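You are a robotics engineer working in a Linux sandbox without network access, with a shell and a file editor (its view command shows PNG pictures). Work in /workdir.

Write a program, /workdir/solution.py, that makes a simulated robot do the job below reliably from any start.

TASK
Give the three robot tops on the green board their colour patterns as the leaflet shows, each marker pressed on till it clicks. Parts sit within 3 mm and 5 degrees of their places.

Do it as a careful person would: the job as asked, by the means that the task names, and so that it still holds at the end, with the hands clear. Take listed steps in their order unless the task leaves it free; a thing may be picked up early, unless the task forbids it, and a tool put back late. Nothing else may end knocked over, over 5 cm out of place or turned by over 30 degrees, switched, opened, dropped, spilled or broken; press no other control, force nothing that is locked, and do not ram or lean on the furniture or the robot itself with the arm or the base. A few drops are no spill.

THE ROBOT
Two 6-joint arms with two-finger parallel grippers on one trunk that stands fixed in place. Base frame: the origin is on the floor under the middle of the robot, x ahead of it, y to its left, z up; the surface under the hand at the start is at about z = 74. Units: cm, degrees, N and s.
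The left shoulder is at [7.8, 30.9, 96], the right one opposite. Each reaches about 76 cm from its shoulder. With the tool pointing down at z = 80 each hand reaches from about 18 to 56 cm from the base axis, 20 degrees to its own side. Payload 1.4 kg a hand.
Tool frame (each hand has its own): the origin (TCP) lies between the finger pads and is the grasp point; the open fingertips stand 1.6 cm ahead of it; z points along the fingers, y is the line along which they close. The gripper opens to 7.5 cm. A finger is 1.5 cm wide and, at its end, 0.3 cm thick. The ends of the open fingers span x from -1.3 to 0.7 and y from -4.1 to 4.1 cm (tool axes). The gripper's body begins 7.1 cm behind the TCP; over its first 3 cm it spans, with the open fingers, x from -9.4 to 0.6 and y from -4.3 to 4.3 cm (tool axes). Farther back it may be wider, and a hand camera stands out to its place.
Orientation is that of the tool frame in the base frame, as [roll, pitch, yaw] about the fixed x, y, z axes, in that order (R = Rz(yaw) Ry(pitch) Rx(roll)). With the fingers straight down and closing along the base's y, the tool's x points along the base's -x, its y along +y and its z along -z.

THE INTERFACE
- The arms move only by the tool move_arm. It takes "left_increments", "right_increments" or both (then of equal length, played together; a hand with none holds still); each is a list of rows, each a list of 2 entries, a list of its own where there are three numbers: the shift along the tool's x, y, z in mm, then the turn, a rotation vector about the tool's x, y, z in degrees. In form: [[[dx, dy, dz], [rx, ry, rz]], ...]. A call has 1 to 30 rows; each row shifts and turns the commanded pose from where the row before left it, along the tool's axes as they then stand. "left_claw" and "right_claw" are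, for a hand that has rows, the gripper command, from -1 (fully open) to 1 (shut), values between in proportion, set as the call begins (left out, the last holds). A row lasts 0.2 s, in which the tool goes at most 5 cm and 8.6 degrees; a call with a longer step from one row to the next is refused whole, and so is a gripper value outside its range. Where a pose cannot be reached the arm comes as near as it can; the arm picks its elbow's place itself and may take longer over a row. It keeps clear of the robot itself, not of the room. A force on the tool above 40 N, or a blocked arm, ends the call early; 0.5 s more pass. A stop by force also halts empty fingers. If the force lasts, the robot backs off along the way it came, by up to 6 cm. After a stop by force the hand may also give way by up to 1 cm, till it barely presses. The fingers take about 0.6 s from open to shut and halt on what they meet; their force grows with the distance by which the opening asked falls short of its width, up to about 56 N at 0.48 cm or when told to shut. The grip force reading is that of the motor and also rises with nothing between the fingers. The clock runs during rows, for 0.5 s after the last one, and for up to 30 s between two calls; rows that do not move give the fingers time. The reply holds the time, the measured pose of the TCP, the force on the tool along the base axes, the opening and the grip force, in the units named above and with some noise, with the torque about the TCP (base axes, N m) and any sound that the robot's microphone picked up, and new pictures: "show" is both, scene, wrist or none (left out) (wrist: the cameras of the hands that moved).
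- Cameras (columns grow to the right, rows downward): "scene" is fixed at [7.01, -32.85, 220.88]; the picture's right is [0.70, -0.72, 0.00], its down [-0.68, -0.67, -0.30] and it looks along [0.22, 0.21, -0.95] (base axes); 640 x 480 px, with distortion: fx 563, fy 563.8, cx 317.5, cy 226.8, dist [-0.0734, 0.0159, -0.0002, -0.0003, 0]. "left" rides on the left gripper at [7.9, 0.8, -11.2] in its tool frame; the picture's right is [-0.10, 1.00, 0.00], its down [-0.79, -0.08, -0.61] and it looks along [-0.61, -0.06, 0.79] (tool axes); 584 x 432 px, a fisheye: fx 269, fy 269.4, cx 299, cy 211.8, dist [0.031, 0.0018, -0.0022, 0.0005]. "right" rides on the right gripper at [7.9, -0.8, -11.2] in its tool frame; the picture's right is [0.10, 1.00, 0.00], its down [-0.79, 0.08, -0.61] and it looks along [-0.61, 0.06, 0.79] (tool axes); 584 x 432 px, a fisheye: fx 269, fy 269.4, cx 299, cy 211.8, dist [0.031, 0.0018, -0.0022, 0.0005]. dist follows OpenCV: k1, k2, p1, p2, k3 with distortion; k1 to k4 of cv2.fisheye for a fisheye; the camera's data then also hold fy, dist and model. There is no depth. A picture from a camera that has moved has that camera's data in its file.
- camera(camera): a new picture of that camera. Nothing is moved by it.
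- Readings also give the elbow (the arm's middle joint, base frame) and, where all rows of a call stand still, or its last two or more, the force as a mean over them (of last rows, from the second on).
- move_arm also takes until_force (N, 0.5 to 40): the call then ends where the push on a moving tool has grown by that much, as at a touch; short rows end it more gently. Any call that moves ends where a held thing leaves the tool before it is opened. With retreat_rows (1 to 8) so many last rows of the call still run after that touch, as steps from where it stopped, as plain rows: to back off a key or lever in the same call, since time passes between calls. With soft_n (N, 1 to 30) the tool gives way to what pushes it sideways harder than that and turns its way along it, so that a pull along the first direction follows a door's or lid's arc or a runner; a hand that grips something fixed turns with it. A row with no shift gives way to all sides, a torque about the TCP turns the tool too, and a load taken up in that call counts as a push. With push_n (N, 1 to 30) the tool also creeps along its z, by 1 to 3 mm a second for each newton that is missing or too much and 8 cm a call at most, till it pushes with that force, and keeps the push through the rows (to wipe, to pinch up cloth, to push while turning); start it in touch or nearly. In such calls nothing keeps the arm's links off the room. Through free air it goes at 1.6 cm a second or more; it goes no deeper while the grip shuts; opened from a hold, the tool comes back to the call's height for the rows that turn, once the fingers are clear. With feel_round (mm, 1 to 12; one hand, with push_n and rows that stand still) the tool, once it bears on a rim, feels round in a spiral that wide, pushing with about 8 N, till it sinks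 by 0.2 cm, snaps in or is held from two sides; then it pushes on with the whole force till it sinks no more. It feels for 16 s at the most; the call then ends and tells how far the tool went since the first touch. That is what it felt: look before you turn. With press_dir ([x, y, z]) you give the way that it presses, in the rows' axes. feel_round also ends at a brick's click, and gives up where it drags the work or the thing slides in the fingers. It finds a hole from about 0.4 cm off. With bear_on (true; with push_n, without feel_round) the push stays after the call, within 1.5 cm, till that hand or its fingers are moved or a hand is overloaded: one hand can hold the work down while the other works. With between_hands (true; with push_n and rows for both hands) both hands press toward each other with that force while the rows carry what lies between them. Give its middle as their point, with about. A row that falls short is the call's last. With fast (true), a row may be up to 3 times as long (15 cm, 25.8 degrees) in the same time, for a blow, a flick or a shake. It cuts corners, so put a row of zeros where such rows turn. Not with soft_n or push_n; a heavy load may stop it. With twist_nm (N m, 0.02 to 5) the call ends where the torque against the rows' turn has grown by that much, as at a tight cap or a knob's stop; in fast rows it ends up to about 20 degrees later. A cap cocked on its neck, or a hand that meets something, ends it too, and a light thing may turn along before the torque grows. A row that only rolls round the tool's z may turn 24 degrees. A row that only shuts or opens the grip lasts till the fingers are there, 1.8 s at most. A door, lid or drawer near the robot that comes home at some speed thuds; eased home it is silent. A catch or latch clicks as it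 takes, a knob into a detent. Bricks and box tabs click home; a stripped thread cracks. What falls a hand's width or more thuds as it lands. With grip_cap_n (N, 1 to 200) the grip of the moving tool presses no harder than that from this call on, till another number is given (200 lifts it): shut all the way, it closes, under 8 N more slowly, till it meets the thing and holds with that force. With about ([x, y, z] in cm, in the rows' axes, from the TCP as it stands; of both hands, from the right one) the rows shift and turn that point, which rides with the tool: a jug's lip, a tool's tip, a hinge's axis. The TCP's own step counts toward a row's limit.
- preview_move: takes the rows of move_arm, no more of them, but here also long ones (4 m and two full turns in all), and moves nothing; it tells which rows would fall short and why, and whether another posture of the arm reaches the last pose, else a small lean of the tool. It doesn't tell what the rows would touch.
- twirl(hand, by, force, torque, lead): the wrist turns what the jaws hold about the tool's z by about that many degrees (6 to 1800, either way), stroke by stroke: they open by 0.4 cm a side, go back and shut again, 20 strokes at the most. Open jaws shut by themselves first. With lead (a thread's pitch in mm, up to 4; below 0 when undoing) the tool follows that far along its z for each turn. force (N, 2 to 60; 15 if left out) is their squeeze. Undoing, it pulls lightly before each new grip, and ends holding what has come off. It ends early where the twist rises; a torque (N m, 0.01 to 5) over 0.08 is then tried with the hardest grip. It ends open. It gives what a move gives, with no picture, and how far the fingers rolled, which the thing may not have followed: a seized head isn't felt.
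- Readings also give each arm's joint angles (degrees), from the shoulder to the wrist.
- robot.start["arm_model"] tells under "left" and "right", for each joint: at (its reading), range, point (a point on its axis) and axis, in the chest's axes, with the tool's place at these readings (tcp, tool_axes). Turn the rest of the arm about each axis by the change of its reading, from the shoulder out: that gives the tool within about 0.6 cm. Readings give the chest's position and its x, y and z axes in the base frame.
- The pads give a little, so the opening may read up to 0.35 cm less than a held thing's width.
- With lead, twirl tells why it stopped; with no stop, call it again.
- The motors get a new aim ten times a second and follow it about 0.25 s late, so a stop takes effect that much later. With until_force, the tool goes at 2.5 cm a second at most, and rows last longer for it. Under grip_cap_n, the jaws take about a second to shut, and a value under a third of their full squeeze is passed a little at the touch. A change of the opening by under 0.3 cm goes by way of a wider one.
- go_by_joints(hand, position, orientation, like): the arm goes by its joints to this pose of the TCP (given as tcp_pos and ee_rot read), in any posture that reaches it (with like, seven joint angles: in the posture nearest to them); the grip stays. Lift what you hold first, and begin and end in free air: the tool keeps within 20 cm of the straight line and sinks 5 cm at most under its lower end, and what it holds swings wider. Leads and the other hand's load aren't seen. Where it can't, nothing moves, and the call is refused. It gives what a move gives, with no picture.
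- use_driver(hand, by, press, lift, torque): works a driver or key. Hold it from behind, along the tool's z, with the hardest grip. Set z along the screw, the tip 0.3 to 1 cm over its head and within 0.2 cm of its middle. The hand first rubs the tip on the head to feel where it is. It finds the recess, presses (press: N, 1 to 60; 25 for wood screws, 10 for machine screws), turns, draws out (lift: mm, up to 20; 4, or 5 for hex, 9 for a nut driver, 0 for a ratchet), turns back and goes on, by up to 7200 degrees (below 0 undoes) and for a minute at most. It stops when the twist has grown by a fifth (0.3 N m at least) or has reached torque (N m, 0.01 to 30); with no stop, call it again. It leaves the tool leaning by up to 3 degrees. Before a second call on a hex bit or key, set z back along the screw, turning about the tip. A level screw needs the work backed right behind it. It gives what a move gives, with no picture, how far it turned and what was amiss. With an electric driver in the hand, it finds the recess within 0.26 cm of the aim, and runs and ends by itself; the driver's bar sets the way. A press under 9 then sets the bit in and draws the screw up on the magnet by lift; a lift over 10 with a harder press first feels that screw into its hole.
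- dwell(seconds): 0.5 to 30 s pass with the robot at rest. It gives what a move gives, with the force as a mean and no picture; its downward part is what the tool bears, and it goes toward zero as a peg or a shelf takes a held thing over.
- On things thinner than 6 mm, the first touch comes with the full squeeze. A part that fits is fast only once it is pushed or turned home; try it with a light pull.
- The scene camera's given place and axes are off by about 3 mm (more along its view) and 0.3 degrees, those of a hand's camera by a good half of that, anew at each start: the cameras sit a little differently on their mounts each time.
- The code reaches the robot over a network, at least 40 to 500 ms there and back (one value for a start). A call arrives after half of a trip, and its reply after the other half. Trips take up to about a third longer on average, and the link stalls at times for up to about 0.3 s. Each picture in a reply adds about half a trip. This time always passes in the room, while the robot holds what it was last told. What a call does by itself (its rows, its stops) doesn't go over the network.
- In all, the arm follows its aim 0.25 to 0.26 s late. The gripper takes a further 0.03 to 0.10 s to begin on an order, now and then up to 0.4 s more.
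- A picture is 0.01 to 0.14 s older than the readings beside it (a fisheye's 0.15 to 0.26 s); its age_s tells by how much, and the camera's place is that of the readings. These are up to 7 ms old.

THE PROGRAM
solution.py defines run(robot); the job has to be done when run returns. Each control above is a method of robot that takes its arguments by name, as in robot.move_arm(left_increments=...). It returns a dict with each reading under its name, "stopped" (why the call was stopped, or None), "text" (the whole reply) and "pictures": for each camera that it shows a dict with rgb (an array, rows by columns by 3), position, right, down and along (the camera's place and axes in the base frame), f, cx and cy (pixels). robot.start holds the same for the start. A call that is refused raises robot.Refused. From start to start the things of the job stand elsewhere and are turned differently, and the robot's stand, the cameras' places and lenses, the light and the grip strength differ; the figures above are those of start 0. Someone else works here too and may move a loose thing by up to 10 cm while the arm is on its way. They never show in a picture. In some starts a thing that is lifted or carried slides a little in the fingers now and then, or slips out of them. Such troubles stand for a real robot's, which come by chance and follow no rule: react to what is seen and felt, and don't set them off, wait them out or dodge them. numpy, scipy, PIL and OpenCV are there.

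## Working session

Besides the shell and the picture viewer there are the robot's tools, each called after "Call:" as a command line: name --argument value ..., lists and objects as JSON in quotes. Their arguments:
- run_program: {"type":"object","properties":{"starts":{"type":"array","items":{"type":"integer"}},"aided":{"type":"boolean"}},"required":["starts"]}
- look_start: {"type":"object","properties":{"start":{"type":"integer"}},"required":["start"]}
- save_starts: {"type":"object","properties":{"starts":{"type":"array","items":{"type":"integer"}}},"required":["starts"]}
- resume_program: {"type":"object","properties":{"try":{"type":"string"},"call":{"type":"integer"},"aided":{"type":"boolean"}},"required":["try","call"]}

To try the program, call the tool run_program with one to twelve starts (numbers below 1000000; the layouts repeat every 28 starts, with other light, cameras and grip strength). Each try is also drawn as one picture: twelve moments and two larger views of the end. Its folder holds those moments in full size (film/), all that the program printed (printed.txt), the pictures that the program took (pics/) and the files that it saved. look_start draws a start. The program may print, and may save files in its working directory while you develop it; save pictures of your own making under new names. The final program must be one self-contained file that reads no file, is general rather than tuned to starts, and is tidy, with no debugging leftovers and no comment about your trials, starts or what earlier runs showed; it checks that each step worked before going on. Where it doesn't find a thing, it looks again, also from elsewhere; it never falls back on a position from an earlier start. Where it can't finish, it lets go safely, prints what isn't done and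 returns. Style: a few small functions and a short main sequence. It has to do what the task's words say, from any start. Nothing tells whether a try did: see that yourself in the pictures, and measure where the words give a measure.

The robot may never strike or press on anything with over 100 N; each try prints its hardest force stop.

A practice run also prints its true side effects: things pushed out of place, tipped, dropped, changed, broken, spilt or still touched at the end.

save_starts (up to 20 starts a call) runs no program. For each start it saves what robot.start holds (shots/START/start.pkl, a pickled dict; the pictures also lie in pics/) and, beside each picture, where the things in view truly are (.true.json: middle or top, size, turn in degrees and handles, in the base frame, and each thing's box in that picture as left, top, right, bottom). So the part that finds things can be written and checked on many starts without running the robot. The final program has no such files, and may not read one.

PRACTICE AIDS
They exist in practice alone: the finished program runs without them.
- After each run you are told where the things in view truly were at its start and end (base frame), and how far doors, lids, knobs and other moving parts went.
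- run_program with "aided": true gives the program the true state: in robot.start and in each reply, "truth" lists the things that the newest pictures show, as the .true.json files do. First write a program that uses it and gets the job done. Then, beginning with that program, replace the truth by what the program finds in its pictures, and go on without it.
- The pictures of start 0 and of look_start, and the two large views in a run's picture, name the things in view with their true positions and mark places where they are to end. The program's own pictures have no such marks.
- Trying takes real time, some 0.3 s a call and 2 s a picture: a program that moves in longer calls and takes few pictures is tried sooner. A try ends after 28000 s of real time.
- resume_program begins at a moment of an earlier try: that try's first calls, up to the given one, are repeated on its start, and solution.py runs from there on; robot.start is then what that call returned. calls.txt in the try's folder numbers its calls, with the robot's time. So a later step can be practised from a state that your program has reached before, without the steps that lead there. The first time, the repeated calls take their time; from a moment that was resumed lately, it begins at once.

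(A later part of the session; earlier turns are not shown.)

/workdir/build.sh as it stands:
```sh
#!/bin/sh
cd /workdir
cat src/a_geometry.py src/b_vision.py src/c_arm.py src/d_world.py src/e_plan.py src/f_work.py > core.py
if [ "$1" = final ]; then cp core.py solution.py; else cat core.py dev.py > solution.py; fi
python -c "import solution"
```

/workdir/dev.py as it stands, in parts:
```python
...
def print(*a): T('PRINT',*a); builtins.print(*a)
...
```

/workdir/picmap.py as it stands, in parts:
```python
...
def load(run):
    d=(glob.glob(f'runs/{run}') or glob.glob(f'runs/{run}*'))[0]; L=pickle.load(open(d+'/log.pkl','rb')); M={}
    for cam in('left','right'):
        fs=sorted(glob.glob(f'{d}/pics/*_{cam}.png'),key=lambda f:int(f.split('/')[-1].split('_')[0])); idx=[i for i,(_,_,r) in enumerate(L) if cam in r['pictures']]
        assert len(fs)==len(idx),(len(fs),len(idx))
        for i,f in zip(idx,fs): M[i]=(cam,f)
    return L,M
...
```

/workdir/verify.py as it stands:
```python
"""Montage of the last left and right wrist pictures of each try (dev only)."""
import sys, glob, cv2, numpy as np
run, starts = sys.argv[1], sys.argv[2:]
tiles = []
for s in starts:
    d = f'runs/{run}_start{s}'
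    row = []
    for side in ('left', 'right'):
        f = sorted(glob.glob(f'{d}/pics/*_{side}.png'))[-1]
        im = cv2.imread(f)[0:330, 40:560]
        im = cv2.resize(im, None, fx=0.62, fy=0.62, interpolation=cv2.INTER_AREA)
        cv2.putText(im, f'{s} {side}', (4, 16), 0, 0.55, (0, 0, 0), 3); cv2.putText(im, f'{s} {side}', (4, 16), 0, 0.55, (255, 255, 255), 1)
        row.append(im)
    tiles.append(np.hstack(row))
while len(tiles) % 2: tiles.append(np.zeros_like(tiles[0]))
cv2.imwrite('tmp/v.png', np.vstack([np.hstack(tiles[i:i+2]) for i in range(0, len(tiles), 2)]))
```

View /workdir/tmp/s.png

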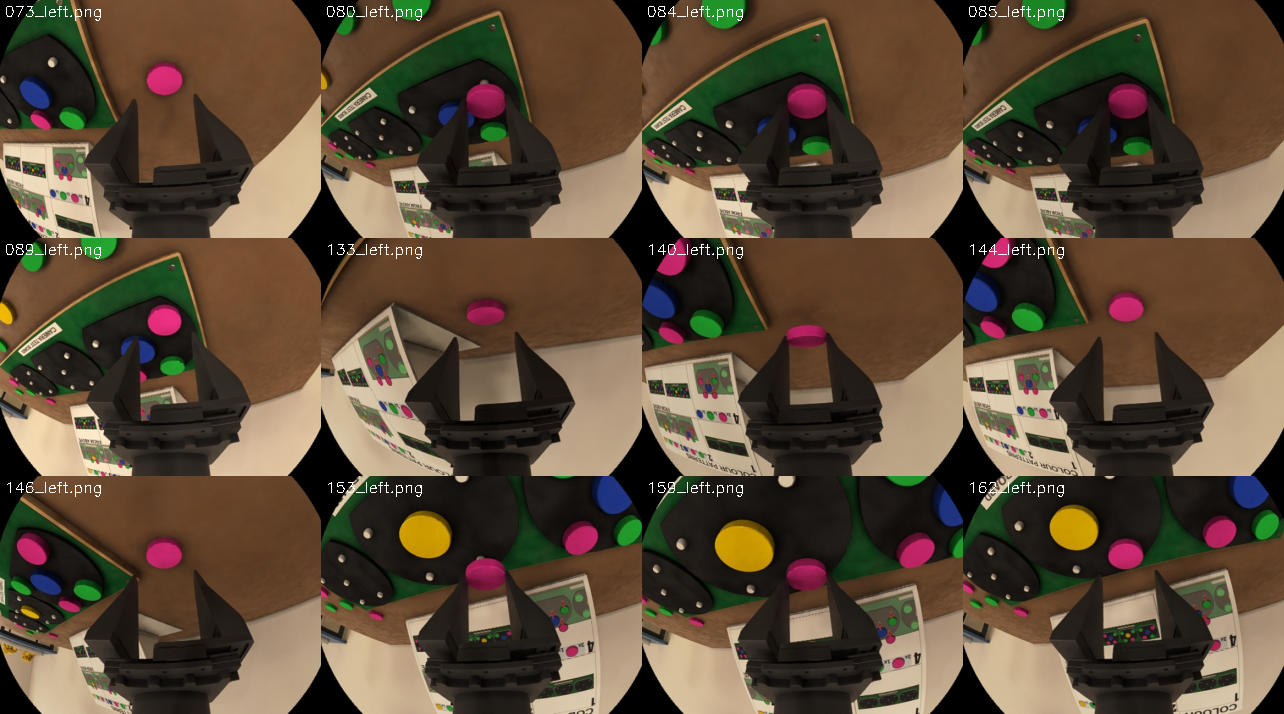

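Call:
run_program --starts '[112,113,114,115,116,117,118,119,120,121,122,123]' --aided false

```text
start 112: the program ran to its end; ended at 799 s after 271 calls; force stops 0; side effects: none; picture: runs/029_start112/film.png
truly, at the start (base frame, cm): team marker middle [53.2, -42.1, 74.5], turned -161.0 degrees; number marker middle [56.9, 24.0, 74.5], turned -93.0 degrees; number marker middle [37.5, -26.9, 74.5], turned 98.0 degrees; number marker middle [59.7, 32.0, 74.5], turned 24.0 degrees; number marker middle [45.4, -41.8, 74.5], turned -48.0 degrees; team marker middle [35.6, -8.8, 74.5], turned -75.0 degrees; number marker middle [32.1, 5.9, 74.5], turned -42.0 degrees; number marker middle [37.5, -43.5, 74.5], turned 116.0 degrees; number marker middle [62.6, 7.8, 74.5], turned -57.0 degrees; number marker middle [39.2, 33.2, 74.5], turned -177.0 degrees; team marker middle [34.2, 16.6, 74.5], turned 41.0 degrees; number marker middle [36.8, -19.5, 74.5], turned -27.0 degrees; number marker middle [32.1, -57.7, 74.5], turned 1.0 degrees; number marker middle [47.2, 22.2, 74.5], turned -76.0 degrees; number marker middle [66.0, -39.0, 74.5], turned 48.0 degrees
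truly, at the end (base frame, cm): team marker middle [49.8, -27.3, 76.4], turned -132.0 degrees; number marker middle [55.3, 5.8, 76.4], turned -113.0 degrees; number marker middle [46.3, -14.5, 76.4], turned 123.0 degrees; number marker middle [46.3, 3.8, 76.4], turned 30.0 degrees; number marker middle [55.3, -30.8, 76.4], turned -33.0 degrees; team marker middle [49.8, -9.0, 76.4], turned -76.0 degrees; number marker middle [55.3, -12.5, 76.4], turned -86.0 degrees; number marker middle [46.3, -21.8, 76.4], turned 131.0 degrees; number marker middle [55.3, -5.5, 76.4], turned -108.0 degrees; number marker middle [55.3, 12.8, 76.4], turned 157.0 degrees; team marker middle [49.8, 9.3, 76.4], turned 41.0 degrees; number marker middle [46.3, -3.5, 76.4], turned 36.0 degrees; number marker middle [46.3, -32.8, 76.4], turned 55.0 degrees; number marker middle [46.3, 14.8, 76.4], turned -26.0 degrees; number marker middle [55.3, -23.8, 76.4], turned 64.0 degrees

start 113: the program ran to its end; ended at 752 s after 279 calls; force stops 0; side effects: none; picture: runs/029_start113/film.png
truly, at the start (base frame, cm): team marker middle [35.4, -17.5, 74.5], turned -159.0 degrees; number marker middle [63.6, 14.7, 74.5], turned -57.0 degrees; number marker middle [38.0, -38.8, 74.5], turned 124.0 degrees; number marker middle [60.8, 36.7, 74.5], turned -75.0 degrees; number marker middle [63.6, -26.9, 74.5], turned 125.0 degrees; team marker middle [26.1, 7.5, 74.5], turned 106.0 degrees; number marker middle [36.9, 1.4, 74.5], turned 14.0 degrees; number marker middle [44.4, -33.0, 74.5], turned 95.0 degrees; number marker middle [36.8, 43.5, 74.5], turned -101.0 degrees; number marker middle [33.9, 13.4, 74.5], turned 44.0 degrees; team marker middle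 [71.4, 42.7, 74.5], turned 114.0 degrees; number marker middle [37.2, -6.3, 74.5], turned -106.0 degrees; number marker middle [29.7, -41.4, 74.5], turned 0.0 degrees; number marker middle [31.7, 24.4, 74.5], turned 62.0 degrees; number marker middle [34.6, -28.6, 74.5], turned 83.0 degrees
truly, at the end (base frame, cm): team marker middle [49.8, -17.3, 76.4], turned -167.0 degrees; number marker middle [55.3, 4.5, 76.4], turned -58.0 degrees; number marker middle [46.3, -11.8, 76.4], turned 134.0 degrees; number marker middle [55.3, 22.8, 76.4], turned -90.0 degrees; number marker middle [55.3, -13.8, 76.4], turned 140.0 degrees; team marker middle [49.8, 1.0, 76.4], turned 109.0 degrees; number marker middle [55.3, -2.5, 76.4], turned 28.0 degrees; number marker middle [46.3, -4.5, 76.4], turned 131.0 degrees; number marker middle [55.3, 15.8, 76.4], turned -141.0 degrees; number marker middle [46.3, 13.8, 76.4], turned 83.0 degrees; team marker middle [49.8, 19.3, 76.4], turned 66.0 degrees; number marker middle [46.3, 6.5, 76.4], turned -127.0 degrees; number marker middle [46.3, -22.8, 76.4], turned 56.0 degrees; number marker middle [46.3, 24.8, 76.4], turned 66.0 degrees; number marker middle [55.3, -20.8, 76.4], turned 91.0 degrees
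Setback: a yellow marker lies elsewhere than planned.

start 114: the program ran to its end; ended at 836 s after 285 calls; force stops 0; side effects: none; picture: runs/029_start114/film.png
truly, at the start (base frame, cm): team marker middle [36.6, -9.8, 74.5], turned -5.0 degrees; number marker middle [63.6, 28.3, 74.5], turned 63.0 degrees; number marker middle [31.7, -27.7, 74.5], turned 52.0 degrees; number marker middle [76.6, 25.7, 74.5], turned -175.0 degrees; number marker middle [27.6, -4.6, 74.5], turned 9.0 degrees; team marker middle [29.7, 15.0, 74.5], turned 36.0 degrees; number marker middle [36.4, 50.5, 74.5], turned 166.0 degrees; number marker middle [67.9, -30.6, 74.5], turned -157.0 degrees; number marker middle [33.9, 40.2, 74.5], turned -8.0 degrees; number marker middle [51.9, 38.9, 74.5], turned -121.0 degrees; team marker middle [32.8, 26.4, 74.5], turned -4.0 degrees; number marker middle [48.2, -36.8, 74.5], turned -176.0 degrees; number marker middle [29.4, -11.8, 74.5], turned 115.0 degrees; number marker middle [56.0, 49.9, 74.5], turned -96.0 degrees; number marker middle [40.9, -31.4, 74.5], turned 147.0 degrees
truly, at the end (base frame, cm): team marker middle [49.8, -12.3, 76.4], turned 4.0 degrees; number marker middle [55.3, 9.5, 76.4], turned 53.0 degrees; number marker middle [55.3, 2.5, 76.4], turned 30.0 degrees; number marker middle [46.3, -6.8, 76.4], turned 75.0 degrees; number marker middle [55.3, -8.8, 76.4], turned -28.0 degrees; team marker middle [49.8, 6.0, 76.4], turned 39.0 degrees; number marker middle [55.3, 27.8, 76.4], turned 130.0 degrees; number marker middle [46.3, 11.5, 76.4], turned -70.0 degrees; number marker middle [46.3, 29.8, 76.4], turned -37.0 degrees; number marker middle [46.3, 18.8, 76.4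], turned -127.0 degrees; team marker middle [49.8, 24.3, 76.4], turned -4.0 degrees; number marker middle [46.3, 0.5, 76.4], turned -130.0 degrees; number marker middle [55.3, -15.8, 76.4], turned 93.0 degrees; number marker middle [55.3, 20.8, 76.4], turned -128.0 degrees; number marker middle [46.3, -17.8, 76.4], turned 166.0 degrees

start 115: the program ran to its end; ended at 908 s after 310 calls; force stops 0; side effects: none; picture: runs/029_start115/film.png
truly, at the start (base frame, cm): team marker middle [43.8, -55.7, 74.5], turned -159.0 degrees; number marker middle [41.2, 17.5, 74.5], turned 51.0 degrees; number marker middle [64.0, -59.9, 74.5], turned 102.0 degrees; number marker middle [56.6, 18.9, 74.5], turned 153.0 degrees; number marker middle [60.7, -44.4, 74.5], turned 56.0 degrees; team marker middle [31.7, 20.9, 74.5], turned 146.0 degrees; number marker middle [50.2, 30.8, 74.5], turned 121.0 degrees; number marker middle [37.2, -23.8, 74.5], turned 100.0 degrees; number marker middle [68.6, 12.9, 74.5], turned 120.0 degrees; number marker middle [48.7, 22.5, 74.5], turned 116.0 degrees; team marker middle [65.2, 25.9, 74.5], turned -35.0 degrees; number marker middle [45.6, -44.6, 74.5], turned 77.0 degrees; number marker middle [29.7, -33.1, 74.5], turned -12.0 degrees; number marker middle [33.0, -8.8, 74.5], turned -74.0 degrees; number marker middle [53.3, -47.8, 74.5], turned 11.0 degrees
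truly, at the end (base frame, cm): team marker middle [49.8, -32.3, 76.4], turned -129.0 degrees; number marker middle [55.3, 0.8, 76.4], turned 11.0 degrees; number marker middle [46.3, -26.8, 76.4], turned 119.0 degrees; number marker middle [55.3, -17.5, 76.4], turned 82.0 degrees; number marker middle [55.3, -35.8, 76.4], turned 74.0 degrees; team marker middle [49.8, -14.0, 76.4], turned 102.0 degrees; number marker middle [55.3, 7.8, 76.4], turned 106.0 degrees; number marker middle [46.3, -8.5, 76.4], turned 97.0 degrees; number marker middle [46.3, 9.8, 76.4], turned 117.0 degrees; number marker middle [46.3, -1.2, 76.4], turned 58.0 degrees; team marker middle [49.8, 4.3, 76.4], turned -60.0 degrees; number marker middle [46.3, -19.5, 76.4], turned 171.0 degrees; number marker middle [55.3, -28.8, 76.4], turned 27.0 degrees; number marker middle [55.3, -10.5, 76.4], turned -90.0 degrees; number marker middle [46.3, -37.8, 76.4], turned 41.0 degrees

start 116: the program ran to its end; ended at 659 s after 240 calls; force stops 0; side effects: none; picture: runs/029_start116/film.png
truly, at the start (base frame, cm): team marker middle [49.9, -35.8, 74.5], turned 177.0 degrees; number marker middle [58.6, -3.1, 74.5], turned -23.0 degrees; number marker middle [26.5, -27.8, 74.5], turned -173.0 degrees; number marker middle [34.2, 31.0, 74.5], turned -91.0 degrees; number marker middle [57.7, -30.6, 74.5], turned -85.0 degrees; team marker middle [25.6, -18.9, 74.5], turned 160.0 degrees; number marker middle [42.8, 26.3, 74.5], turned -41.0 degrees; number marker middle [28.9, -49.1, 74.5], turned 178.0 degrees; number marker middle [58.0, 21.9, 74.5], turned -28.0 degrees; number marker middle [30.8, -4.1, 74.5], turned -77.0 degrees; team marker middle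 [25.6, 29.1, 74.5], turned -141.0 degrees; number marker middle [29.9, 2.8, 74.5], turned -151.0 degrees; number marker middle [39.1, -50.9, 74.5], turned 140.0 degrees; number marker middle [27.3, 12.0, 74.5], turned 39.0 degrees; number marker middle [35.4, -35.1, 74.5], turned -98.0 degrees
truly, at the end (base frame, cm): team marker middle [44.8, -22.3, 76.4], turned -104.0 degrees; number marker middle [50.3, -0.5, 76.4], turned -16.0 degrees; number marker middle [41.3, -9.5, 76.4], turned 161.0 degrees; number marker middle [50.3, 17.8, 76.4], turned -109.0 degrees; number marker middle [50.3, -18.8, 76.4], turned -70.0 degrees; team marker middle [44.8, -4.0, 76.4], turned 134.0 degrees; number marker middle [41.3, 8.8, 76.4], turned 54.0 degrees; number marker middle [41.3, -16.8, 76.4], turned -141.0 degrees; number marker middle [50.3, 10.8, 76.4], turned -42.0 degrees; number marker middle [41.3, 1.5, 76.4], turned -72.0 degrees; team marker middle [44.8, 14.3, 76.4], turned -101.0 degrees; number marker middle [50.3, -7.5, 76.4], turned 172.0 degrees; number marker middle [41.3, -27.8, 76.4], turned -173.0 degrees; number marker middle [41.3, 19.8, 76.4], turned 83.0 degrees; number marker middle [50.3, -25.8, 76.4], turned -142.0 degrees

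start 117: the program ran to its end; ended at 798 s after 268 calls; force stops 0; side effects: none; picture: runs/029_start117/film.png
truly, at the start (base frame, cm): team marker middle [29.9, -2.2, 74.5], turned 163.0 degrees; number marker middle [44.2, 51.0, 74.5], turned -131.0 degrees; number marker middle [37.4, -47.3, 74.5], turned 103.0 degrees; number marker middle [37.7, 41.2, 74.5], turned 27.0 degrees; number marker middle [52.8, -32.0, 74.5], turned -167.0 degrees; team marker middle [35.3, -11.3, 74.5], turned -23.0 degrees; number marker middle [35.1, 19.2, 74.5], turned -105.0 degrees; number marker middle [71.0, -27.8, 74.5], turned -138.0 degrees; number marker middle [49.5, 38.8, 74.5], turned -164.0 degrees; number marker middle [62.7, 21.0, 74.5], turned -119.0 degrees; team marker middle [38.2, 31.4, 74.5], turned 124.0 degrees; number marker middle [35.7, -36.4, 74.5], turned 74.0 degrees; number marker middle [29.3, -21.9, 74.5], turned 111.0 degrees; number marker middle [28.1, 16.1, 74.5], turned -55.0 degrees; number marker middle [63.2, -34.2, 74.5], turned -153.0 degrees
truly, at the end (base frame, cm): team marker middle [49.8, -17.3, 76.4], turned 143.0 degrees; number marker middle [55.3, 15.8, 76.4], turned -177.0 degrees; number marker middle [46.3, -11.8, 76.4], turned 126.0 degrees; number marker middle [55.3, 22.8, 76.4], turned -1.0 degrees; number marker middle [55.3, -20.8, 76.4], turned -154.0 degrees; team marker middle [49.8, 1.0, 76.4], turned -20.0 degrees; number marker middle [55.3, -2.5, 76.4], turned -145.0 degrees; number marker middle [46.3, 6.5, 76.4], turned -107.0 degrees; number marker middle [46.3, 24.8, 76.4], turned 177.0 degrees; number marker middle [46.3, 13.8, 76.4], turned -102.0 degrees; team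 marker middle [49.8, 19.3, 76.4], turned 128.0 degrees; number marker middle [46.3, -4.5, 76.4], turned 118.0 degrees; number marker middle [55.3, -13.8, 76.4], turned 90.0 degrees; number marker middle [55.3, 4.5, 76.4], turned -9.0 degrees; number marker middle [46.3, -22.8, 76.4], turned -139.0 degrees
Setback: a blue marker lies elsewhere than planned.

start 118: the program ran to its end; ended at 721 s after 244 calls; force stops 0; side effects: none; picture: runs/029_start118/film.png
truly, at the start (base frame, cm): team marker middle [38.7, -35.7, 74.5], turned -22.0 degrees; number marker middle [62.6, 33.6, 74.5], turned -21.0 degrees; number marker middle [46.5, -24.6, 74.5], turned -144.0 degrees; number marker middle [54.1, 48.6, 74.5], turned -126.0 degrees; number marker middle [62.8, -17.9, 74.5], turned -33.0 degrees; team marker middle [36.3, 3.4, 74.5], turned 41.0 degrees; number marker middle [35.5, 27.9, 74.5], turned -23.0 degrees; number marker middle [54.6, -29.1, 74.5], turned 130.0 degrees; number marker middle [37.9, 44.8, 74.5], turned -137.0 degrees; number marker middle [37.5, 18.4, 74.5], turned -22.0 degrees; team marker middle [49.7, 39.0, 74.5], turned 81.0 degrees; number marker middle [34.4, -24.8, 74.5], turned -37.0 degrees; number marker middle [62.5, -7.6, 74.5], turned 19.0 degrees; number marker middle [39.4, 36.3, 74.5], turned 139.0 degrees; number marker middle [64.1, -34.6, 74.5], turned -2.0 degrees
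truly, at the end (base frame, cm): team marker middle [49.8, -12.3, 76.4], turned 10.0 degrees; number marker middle [55.3, 9.5, 76.4], turned -37.0 degrees; number marker middle [46.3, 11.5, 76.4], turned -155.0 degrees; number marker middle [55.3, 27.8, 76.4], turned -149.0 degrees; number marker middle [55.3, -15.8, 76.4], turned -29.0 degrees; team marker middle [49.8, 6.0, 76.4], turned 34.0 degrees; number marker middle [46.3, 18.8, 76.4], turned -15.0 degrees; number marker middle [46.3, -6.8, 76.4], turned 118.0 degrees; number marker middle [55.3, 20.8, 76.4], turned -173.0 degrees; number marker middle [55.3, 2.5, 76.4], turned -50.0 degrees; team marker middle [49.8, 24.3, 76.4], turned 42.0 degrees; number marker middle [46.3, 0.5, 76.4], turned -9.0 degrees; number marker middle [55.3, -8.8, 76.4], turned 21.0 degrees; number marker middle [46.3, 29.8, 76.4], turned 158.0 degrees; number marker middle [46.3, -17.8, 76.4], turned 19.0 degrees

start 119: the program ran to its end; ended at 678 s after 244 calls; force stops 0; side effects: none; picture: runs/029_start119/film.png
truly, at the start (base frame, cm): team marker middle [30.1, -37.3, 74.5], turned -160.0 degrees; number marker middle [35.7, 33.7, 74.5], turned -40.0 degrees; number marker middle [42.8, -36.7, 74.5], turned -19.0 degrees; number marker middle [52.4, 25.0, 74.5], turned 138.0 degrees; number marker middle [57.9, -38.7, 74.5], turned -66.0 degrees; team marker middle [25.0, -7.7, 74.5], turned 81.0 degrees; number marker middle [21.2, 19.5, 74.5], turned -6.0 degrees; number marker middle [52.7, -23.2, 74.5], turned -63.0 degrees; number marker middle [24.8, 3.3, 74.5], turned -125.0 degrees; number marker middle [21.4, 10.4, 74.5], turned -148.0 degrees; team marker middle [21.5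, 28.9, 74.5], turned -156.0 degrees; number marker middle [53.4, -11.5, 74.5], turned -172.0 degrees; number marker middle [26.5, -46.0, 74.5], turned 139.0 degrees; number marker middle [24.6, 37.1, 74.5], turned 133.0 degrees; number marker middle [51.5, -47.8, 74.5], turned 34.0 degrees; leaflet middle [69.8, -8.7, 87.3], turned -99.0 degrees
truly, at the end (base frame, cm): team marker middle [39.8, -22.3, 76.4], turned -109.0 degrees; number marker middle [36.3, 19.8, 76.4], turned -66.0 degrees; number marker middle [36.3, -16.8, 76.4], turned -25.0 degrees; number marker middle [45.3, 17.8, 76.4], turned 127.0 degrees; number marker middle [45.3, -18.8, 76.4], turned -11.0 degrees; team marker middle [39.8, -4.0, 76.4], turned 49.0 degrees; number marker middle [36.3, 8.8, 76.4], turned 45.0 degrees; number marker middle [36.3, -9.5, 76.4], turned -37.0 degrees; number marker middle [45.3, -0.5, 76.4], turned -159.0 degrees; number marker middle [45.3, -7.5, 76.4], turned -38.0 degrees; team marker middle [39.8, 14.3, 76.4], turned -178.0 degrees; number marker middle [36.3, 1.5, 76.4], turned -127.0 degrees; number marker middle [45.3, -25.8, 76.4], turned -156.0 degrees; number marker middle [45.3, 10.8, 76.4], turned 36.0 degrees; number marker middle [36.3, -27.8, 76.4], turned 90.0 degrees

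start 120: the program ran to its end; ended at 755 s after 257 calls; force stops 0; side effects: none; picture: runs/029_start120/film.png
truly, at the start (base frame, cm): team marker middle [24.9, -25.9, 74.5], turned 49.0 degrees; number marker middle [49.5, 23.8, 74.5], turned -3.0 degrees; number marker middle [56.8, -46.7, 74.5], turned -174.0 degrees; number marker middle [46.3, 37.8, 74.5], turned -75.0 degrees; number marker middle [51.9, -15.7, 74.5], turned -75.0 degrees; team marker middle [22.8, -11.1, 74.5], turned -86.0 degrees; number marker middle [25.8, 2.4, 74.5], turned 37.0 degrees; number marker middle [42.9, -40.6, 74.5], turned 93.0 degrees; number marker middle [32.8, 37.9, 74.5], turned -63.0 degrees; number marker middle [21.5, -17.8, 74.5], turned -3.0 degrees; team marker middle [67.9, 19.9, 74.5], turned -112.0 degrees; number marker middle [18.8, 4.5, 74.5], turned -3.0 degrees; number marker middle [20.3, -40.0, 74.5], turned -9.0 degrees; number marker middle [32.8, 28.4, 74.5], turned -40.0 degrees; number marker middle [50.4, -50.6, 74.5], turned 74.0 degrees; leaflet middle [67.6, -11.6, 87.3], turned -92.0 degrees
truly, at the end (base frame, cm): team marker middle [39.8, -27.3, 76.4], turned -7.0 degrees; number marker middle [45.3, -5.5, 76.4], turned -6.0 degrees; number marker middle [36.3, -21.8, 76.4], turned -162.0 degrees; number marker middle [45.3, 12.8, 76.4], turned -98.0 degrees; number marker middle [45.3, -23.8, 76.4], turned -63.0 degrees; team marker middle [39.8, -9.0, 76.4], turned -121.0 degrees; number marker middle [45.3, -12.5, 76.4], turned -25.0 degrees; number marker middle [36.3, -14.5, 76.4], turned 175.0 degrees; number marker middle [45.3, 5.8, 76.4], turned -112.0 degrees; number marker middle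 [36.3, -3.5, 76.4], turned 40.0 degrees; team marker middle [39.8, 9.3, 76.4], turned -134.0 degrees; number marker middle [36.3, 3.8, 76.4], turned 86.0 degrees; number marker middle [45.3, -30.8, 76.4], turned -14.0 degrees; number marker middle [36.3, 14.8, 76.4], turned -64.0 degrees; number marker middle [36.3, -32.8, 76.4], turned 134.0 degrees

start 121: the program ran to its end; ended at 734 s after 261 calls; force stops 0; side effects: none; picture: runs/029_start121/film.png
truly, at the start (base frame, cm): team marker middle [31.1, -20.9, 74.5], turned -136.0 degrees; number marker middle [54.6, 35.2, 74.5], turned 158.0 degrees; number marker middle [55.7, -40.2, 74.5], turned -98.0 degrees; number marker middle [57.0, 11.8, 74.5], turned -127.0 degrees; number marker middle [58.0, -20.8, 74.5], turned 154.0 degrees; team marker middle [29.9, -0.1, 74.5], turned -9.0 degrees; number marker middle [25.8, 16.0, 74.5], turned 126.0 degrees; number marker middle [46.3, -32.2, 74.5], turned -105.0 degrees; number marker middle [47.2, 31.4, 74.5], turned -115.0 degrees; number marker middle [24.9, 7.0, 74.5], turned 78.0 degrees; team marker middle [26.4, 36.1, 74.5], turned 121.0 degrees; number marker middle [28.7, -9.1, 74.5], turned -96.0 degrees; number marker middle [36.2, -42.2, 74.5], turned 58.0 degrees; number marker middle [35.2, 32.8, 74.5], turned 109.0 degrees; number marker middle [27.5, -31.6, 74.5], turned -146.0 degrees; leaflet middle [73.3, 5.3, 87.3], turned -94.0 degrees
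truly, at the end (base frame, cm): team marker middle [44.8, -17.3, 76.4], turned -137.0 degrees; number marker middle [50.3, 15.8, 76.4], turned 104.0 degrees; number marker middle [41.3, -11.8, 76.4], turned -59.0 degrees; number marker middle [41.3, 13.8, 76.4], turned -122.0 degrees; number marker middle [50.3, -13.8, 76.4], turned 164.0 degrees; team marker middle [44.8, 1.0, 76.4], turned -22.0 degrees; number marker middle [50.3, 22.8, 76.4], turned -178.0 degrees; number marker middle [41.3, -4.5, 76.4], turned -66.0 degrees; number marker middle [50.3, 4.5, 76.4], turned 153.0 degrees; number marker middle [50.3, -2.5, 76.4], turned 18.0 degrees; team marker middle [44.8, 19.3, 76.4], turned 100.0 degrees; number marker middle [41.3, 6.5, 76.4], turned -71.0 degrees; number marker middle [41.3, -22.8, 76.4], turned 91.0 degrees; number marker middle [41.3, 24.8, 76.4], turned 135.0 degrees; number marker middle [50.3, -20.8, 76.4], turned -90.0 degrees
Setback: a blue marker lies elsewhere than planned.

start 122: the program ran to its end; ended at 820 s after 291 calls; force stops 0; side effects: none; picture: runs/029_start122/film.png
truly, at the start (base frame, cm): team marker middle [36.5, -29.5, 74.5], turned -111.0 degrees; number marker middle [31.6, -2.4, 74.5], turned -146.0 degrees; number marker middle [30.6, -48.9, 74.5], turned -115.0 degrees; number marker middle [53.4, 27.2, 74.5], turned 23.0 degrees; number marker middle [59.7, -42.5, 74.5], turned 126.0 degrees; team marker middle [33.8, 12.8, 74.5], turned 160.0 degrees; number marker middle [45.5, 34.3, 74.5], turned -86.0 degrees; number marker middle [51.3, -56.5, 74.5], turned 155.0 degrees; number marker middle [65.7, 28.1, 74.5], turned 178.0 degrees; number marker middle [39.2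, 23.6, 74.5], turned 33.0 degrees; team marker middle [38.1, 31.8, 74.5], turned -174.0 degrees; number marker middle [28.4, -39.8, 74.5], turned -175.0 degrees; number marker middle [44.3, -56.1, 74.5], turned -11.0 degrees; number marker middle [62.2, -3.5, 74.5], turned -165.0 degrees; number marker middle [64.8, -26.1, 74.5], turned -154.0 degrees
truly, at the end (base frame, cm): team marker middle [49.8, -27.3, 76.4], turned -109.0 degrees; number marker middle [46.3, 14.8, 76.4], turned -116.0 degrees; number marker middle [46.3, -14.5, 76.4], turned -57.0 degrees; number marker middle [46.3, 3.8, 76.4], turned -46.0 degrees; number marker middle [55.3, -30.8, 76.4], turned 138.0 degrees; team marker middle [49.8, -9.0, 76.4], turned 129.0 degrees; number marker middle [55.3, 12.8, 76.4], turned -102.0 degrees; number marker middle [46.3, -21.8, 76.4], turned 176.0 degrees; number marker middle [55.3, 5.8, 76.4], turned 153.0 degrees; number marker middle [55.3, -12.5, 76.4], turned -60.0 degrees; team marker middle [49.8, 9.3, 76.4], turned 158.0 degrees; number marker middle [46.3, -3.5, 76.4], turned -58.0 degrees; number marker middle [46.3, -32.8, 76.4], turned 28.0 degrees; number marker middle [55.3, -5.5, 76.4], turned -145.0 degrees; number marker middle [55.3, -23.8, 76.4], turned -151.0 degrees

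start 123: the program ran to its end; ended at 618 s after 234 calls; force stops 0; side effects: none; picture: runs/029_start123/film.png
truly, at the start (base frame, cm): team marker middle [26.2, 0.3, 74.5], turned -148.0 degrees; number marker middle [59.4, 28.3, 74.5], turned -3.0 degrees; number marker middle [28.5, -24.8, 74.5], turned 52.0 degrees; number marker middle [48.6, 46.6, 74.5], turned 64.0 degrees; number marker middle [25.0, -32.8, 74.5], turned 77.0 degrees; team marker middle [29.7, 33.2, 74.5], turned 118.0 degrees; number marker middle [26.0, 8.5, 74.5], turned -99.0 degrees; number marker middle [47.7, -36.3, 74.5], turned -102.0 degrees; number marker middle [40.5, 40.3, 74.5], turned -12.0 degrees; number marker middle [28.8, 17.1, 74.5], turned -134.0 degrees; team marker middle [62.7, 52.2, 74.5], turned 94.0 degrees; number marker middle [31.1, 23.9, 74.5], turned -8.0 degrees; number marker middle [45.0, -25.7, 74.5], turned -40.0 degrees; number marker middle [33.6, 46.4, 74.5], turned 92.0 degrees; number marker middle [53.4, -26.9, 74.5], turned 23.0 degrees
truly, at the end (base frame, cm): team marker middle [44.8, -12.3, 76.4], turned 170.0 degrees; number marker middle [50.3, 9.5, 76.4], turned -16.0 degrees; number marker middle [41.3, 0.5, 76.4], turned 70.0 degrees; number marker middle [50.3, 27.8, 76.4], turned 40.0 degrees; number marker middle [41.3, -17.8, 76.4], turned 155.0 degrees; team marker middle [44.8, 6.0, 76.4], turned 80.0 degrees; number marker middle [41.3, 11.5, 76.4], turned -60.0 degrees; number marker middle [41.3, -6.8, 76.4], turned -101.0 degrees; number marker middle [41.3, 29.8, 76.4], turned -39.0 degrees; number marker middle [50.3, 2.5, 76.4], turned -115.0 degrees; team marker middle [44.8,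 24.3, 76.4], turned 64.0 degrees; number marker middle [41.3, 18.8, 76.4], turned 28.0 degrees; number marker middle [50.3, -8.8, 76.4], turned -71.0 degrees; number marker middle [50.3, 20.8, 76.4], turned 48.0 degrees; number marker middle [50.3, -15.8, 76.4], turned 8.0 degrees
```

```bash
cd /workdir && python verify.py 029 112 113 114 115 116 117 118 119 120 121 122 123 && cat runs/028_start106/printed.txt; ls runs/028_start106/pics/*.png | xargs -n1 basename | tr '\n' ' '
```

```text
Setback: the hole was not found at the near right of the left top.
000_left.png 000_right.png 000_scene.png 002_left.png 004_left.png 007_right.png 008_right.png 010_right.png 012_right.png 013_right.png 015_right.png 018_right.png 028_right.png 032_right.png 036_right.png 040_right.png 044_left.png 053_left.png 057_left.png 058_left.png 062_left.png 064_left.png 072_left.png 080_left.png 081_left.png 085_left.png 088_left.png 095_left.png 099_left.png 100_left.png 103_left.png 106_left.png 114_left.png 118_left.png 119_left.png 120_left.png 124_left.png 125_left.png 126_left.png 130_left.png 131_left.png 132_left.png 135_left.png 136_left.png 138_left.png 141_left.png 142_left.png 147_left.png 151_left.png 153_left.png 154_left.png 157_left.png 158_left.png 159_left.png 162_left.png 166_left.png 168_left.png 175_left.png 178_left.png 180_left.png 183_left.png 188_right.png 195_right.png 199_right.png 200_right.png 203_right.png 205_right.png 213_right.png 216_right.png 220_right.png 222_right.png 230_right.png 233_right.png 236_right.png 239_right.png 242_right.png 249_right.png 252_right.png 254_right.png 257_right.png 259_right.png 267_right.png 270_right.png 271_right.png 274_right.png 276_right.png 284_right.png 288_right.png 289_right.png 292_right.png 295_right.png 303_right.png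 308_right.png 309_right.png 312_right.png 314_right.png 320_right.png 325_right.png 328_right.png 330_right.png 337_right.png 341_right.png 342_right.png 345_right.png 347_right.png 354_right.png 358_right.png 359_right.png 362_right.png 
```

View /workdir/tmp/v.png

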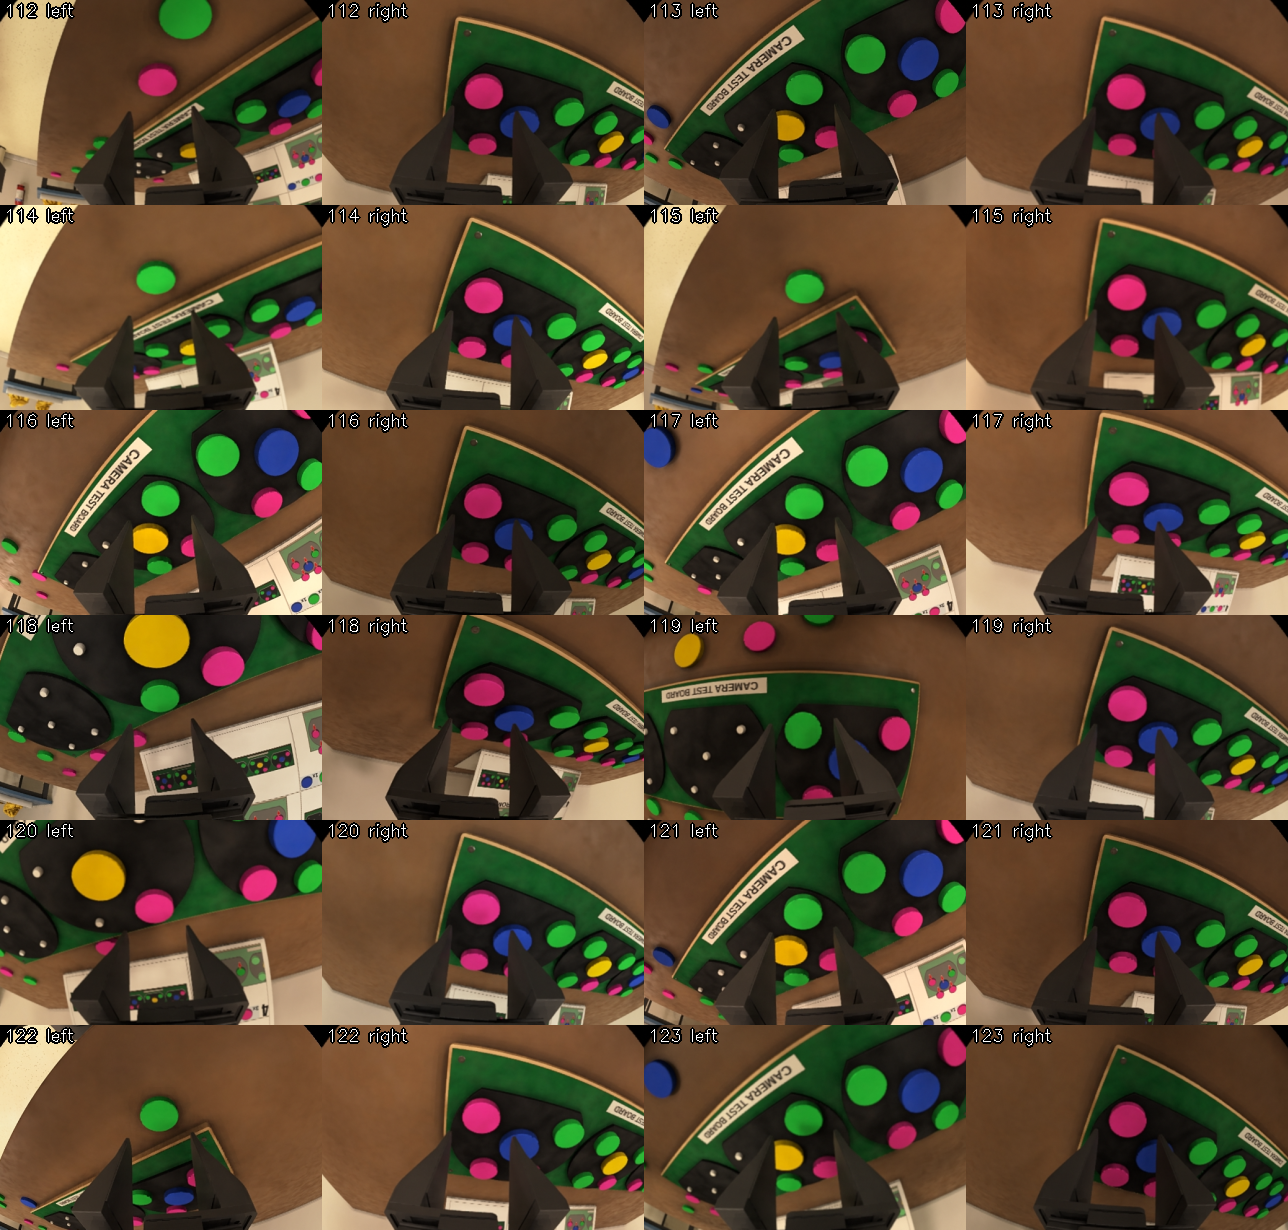

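```bash
cd /workdir && python - <<'EOF'
import glob, cv2, numpy as np, json
d='runs/028_start106/pics/'
sel=['106','114','118','120','126','132','138','147','154','159','175','180']
ims=[]
for s in sel:
    im=cv2.imread(d+s+'_left.png')[60:300,140:460]
    j=json.load(open(d+s+'_left.json'))
    print(s, np.round(j['position'],2), np.round(j['along'],2))
    cv2.putText(im,s,(4,16),0,0.5,(255,255,255),1); ims.append(im)
cv2.imwrite('tmp/s.png',np.vstack([np.hstack(ims[i:i+4]) for i in range(0,12,4)]))
EOF
```

```text
106 [41.08 11.37 86.46] [ 0.86 -0.29 -0.43]
114 [32.4  13.63 88.08] [ 0.26 -0.84 -0.47]
118 [32.08 13.58 86.15] [ 0.26 -0.85 -0.46]
120 [31.97 13.52 85.95] [ 0.25 -0.85 -0.46]
126 [31.69 13.41 85.97] [ 0.25 -0.85 -0.46]
132 [31.79 13.36 85.89] [ 0.25 -0.85 -0.46]
138 [31.8  13.16 85.87] [ 0.25 -0.85 -0.46]
147 [31.68 13.62 86.1 ] [ 0.26 -0.85 -0.46]
154 [31.81 13.5  85.98] [ 0.25 -0.85 -0.47]
159 [31.82 13.26 85.95] [ 0.25 -0.85 -0.46]
175 [33.09 12.5  89.16] [ 0.25 -0.78 -0.58]
180 [32.32 11.99 86.73] [ 0.24 -0.78 -0.58]
```

View /workdir/tmp/s.png

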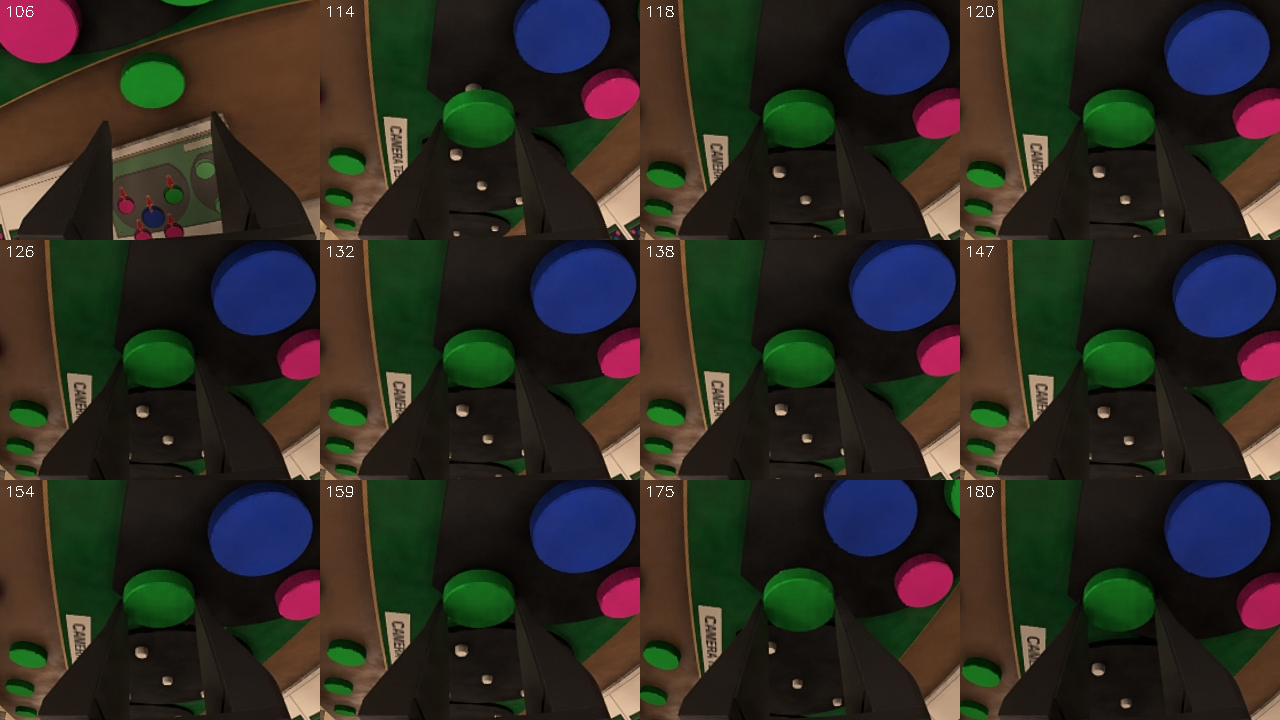

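```bash
cd /workdir && cp solution.py old/final_028.py && md5sum solution.py && ./build.sh && cat dev.py | head -120
```

```text
8df3fdbfcb34b637d34ef51a2334533d  solution.py


# ================================================================ development only
import pickle, time as _time, traceback, builtins
np.set_printoptions(precision=2,suppress=True,linewidth=200)
LOG=[]; TRACE=[]; STAT={}
def T(*a): TRACE.append(f'[{len(LOG)-1:3d}] '+' '.join(str(x) for x in a))
def print(*a): T('PRINT',*a); builtins.print(*a)
def slim(r):
    r=dict(r); r['pictures']={c:{k:v for k,v in p.items() if k!='rgb'} for c,p in (r.get('pictures') or {}).items()}; return r
class Spy:
    def __init__(s,robot): s._r=robot; s.start=robot.start; s.Refused=robot.Refused; LOG.append(('start',{},slim(robot.start)))
    def __getattr__(s,n):
        def f(**k):
            r=getattr(s._r,n)(**k); LOG.append((n,k,slim(r)))
            if 'out of reach' in r['text']: T('   SHORT',[v for a,v in r.items() if 'out of reach' in a])
            extra={a:b for a,b in r.items() if not a.startswith(('left','right','chest','stopped in')) and a not in('pictures','text','truth','time_s','taken','stops so far') and b is not None}
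            if extra: T('   !!',extra)
            return r
        return f
def true_near(arm,p):
    t=[t for t in arm.reply.get('truth') or [] if 'marker' in t['name']]
    if not t: return ''
    t=min(t,key=lambda t:np.linalg.norm(np.array(t['centre'])-p)); return f"true {t['centre']} {t['tilt']}"
_observe=Table.observe
def observe(self,arm,closely=False):
    p=arm.tool[:3,3]; shown=_observe(self,arm,closely); s=f'  see {arm.name[0]} fix {arm.fix} shown {len(shown)} jump {np.linalg.norm(arm.tool[:3,3]-p):.2f} w {arm.width}'
    F=arm.reply.get(arm.name+'_mean force')
    if arm.held:
        c=apply(arm.tool,arm.held.centre); sl=min(self.slots,key=lambda s:np.linalg.norm(s.seat-c))
        s+=f' held {arm.held.centre} t {arm.held.tilt:.1f} sc {arm.scale[arm.held.colour]:.3f} off {c-sl.seat if np.linalg.norm(c-sl.seat)<5 else c} F {F} {true_near(arm,c)}'
    elif STAT.get('m') in self.loose:
        m=STAT['m']; s+=f" m {m.centre} e {m.error:.2f} {'FLIPPED' if m.flipped else ''}{'' if m in shown else 'UNSEEN'} off {apply(arm.tool,grip_point(STAT['tilt']))-m.centre} F {F} {true_near(arm,m.centre)}"
    T(s); return shown
Table.observe=observe
_approach=Arm.approach
def approach(self,axes,point,target,free=True,**k):
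    m=_approach(self,axes,point,target,free,**k); T(f"    appr {'free' if free else 'TOUCH'} z {target[2]:.2f} miss {m} F {self.reply.get(self.name+'_mean force')}"); return m
Arm.approach=approach
_feel=feel_ground
def feel_ground(*a):
    g=_feel(*a); T(f'   ground {g:.2f}'); return g
_fb=find_board
def find_board(arms):
    t=_fb(arms); T('board',t.board[:2,3],[a.error for a in arms],{c:t.missing(c) for c in RADIUS}); return t
def wrap(name,say):
    f=globals()[name]
    def g(*a,**k): T(name,say(*a,**k)); STAT[name]=STAT.get(name,0)+1; return f(*a,**k)
    globals()[name]=g
def _p(table,arm,m,tilt,*a): STAT['m']=m; STAT['tilt']=tilt; return f'{arm.name} {m.colour} {m.centre} tilt {tilt} t={arm.reply["time_s"]}'
wrap('pick',_p); wrap('fit',lambda t,a,s:f'{s.name} {s.seat}'); wrap('set_down',lambda *a:''); wrap('press_from_above',lambda *a:'')
wrap('press',lambda *a:''); wrap('search',lambda t:{c:t.missing(c) for c in RADIUS}); wrap('let_go',lambda *a:'')
def _d(t,m): STAT['m']=m; STAT['tilt']=55; return f'{m.colour} {m.centre}'
wrap('draw_near',_d); wrap('turn_over',lambda *a:'')
_run=run
def run(robot):
    t0=_time.time()
    try: _run(Spy(robot))
    except Exception: T(traceback.format_exc()); raise
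    finally:
        pickle.dump(LOG,open('log.pkl','wb')); open('trace.txt','w').write('\n'.join(TRACE)+'\n')
        builtins.print({k:v for k,v in STAT.items() if k not in('m','tilt')},'real',round(_time.time()-t0),'pics',sum(bool(r['pictures']) for _,_,r in LOG))
```

Call:
run_program --starts '[106]' --aided true

```text
start 106: the program ran to its end; ended at 901 s after 317 calls; force stops 0; side effects: none; picture: runs/030_start106/film.png
truly, at the start (base frame, cm): team marker middle [51.5, -44.4, 74.5], turned -96.0 degrees; number marker middle [29.4, 30.6, 74.5], turned -143.0 degrees; number marker middle [27.5, -33.2, 74.5], turned 163.0 degrees; number marker middle [37.0, 34.2, 74.5], turned 125.0 degrees; number marker middle [37.9, -54.0, 74.5], turned 65.0 degrees; team marker middle [25.4, 23.3, 74.5], turned -11.0 degrees; number marker middle [52.6, 8.5, 74.5], turned 48.0 degrees; number marker middle [19.9, -32.9, 74.5], turned 119.0 degrees; number marker middle [33.4, 21.4, 74.5], turned 17.0 degrees; number marker middle [25.5, -9.4, 74.5], turned 36.0 degrees; team marker middle [23.3, 12.7, 74.5], turned -20.0 degrees; number marker middle [22.0, -19.8, 74.5], turned 160.0 degrees; number marker middle [37.3, -39.0, 74.5], turned -22.0 degrees; number marker middle [23.0, 0.2, 74.5], turned 8.0 degrees; number marker middle [24.9, -40.6, 74.5], turned -108.0 degrees
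truly, at the end (base frame, cm): team marker middle [39.8, -27.3, 76.4], turned -55.0 degrees; number marker middle [45.3, 5.8, 76.4], turned -134.0 degrees; number marker middle [36.3, -21.8, 76.4], turned 157.0 degrees; number marker middle [45.3, 12.8, 76.4], turned 104.0 degrees; number marker middle [36.3, -32.8, 76.4], turned 116.0 degrees; team marker middle [39.8, -9.0, 76.4], turned 11.0 degrees; number marker middle [36.3, 3.8, 76.4], turned 13.0 degrees; number marker middle [36.3, -14.5, 76.4], turned 150.0 degrees; number marker middle [45.3, -12.5, 76.4], turned -6.0 degrees; team marker middle [39.8, 9.3, 76.4], turned -58.0 degrees; number marker middle [36.3, -3.5, 76.4], turned -178.0 degrees; number marker middle [45.3, -23.8, 76.4], turned 74.0 degrees; number marker middle [45.3, -5.5, 76.4], turned -31.0 degrees; number marker middle [45.3, -30.8, 76.4], turned -39.0 degrees
Setback: the hole was not found at the near right of the left top.
{'search': 1, 'pick': 16, 'fit': 16, 'press': 27, 'let_go': 16, 'set_down': 1} real 1199 pics 110
```

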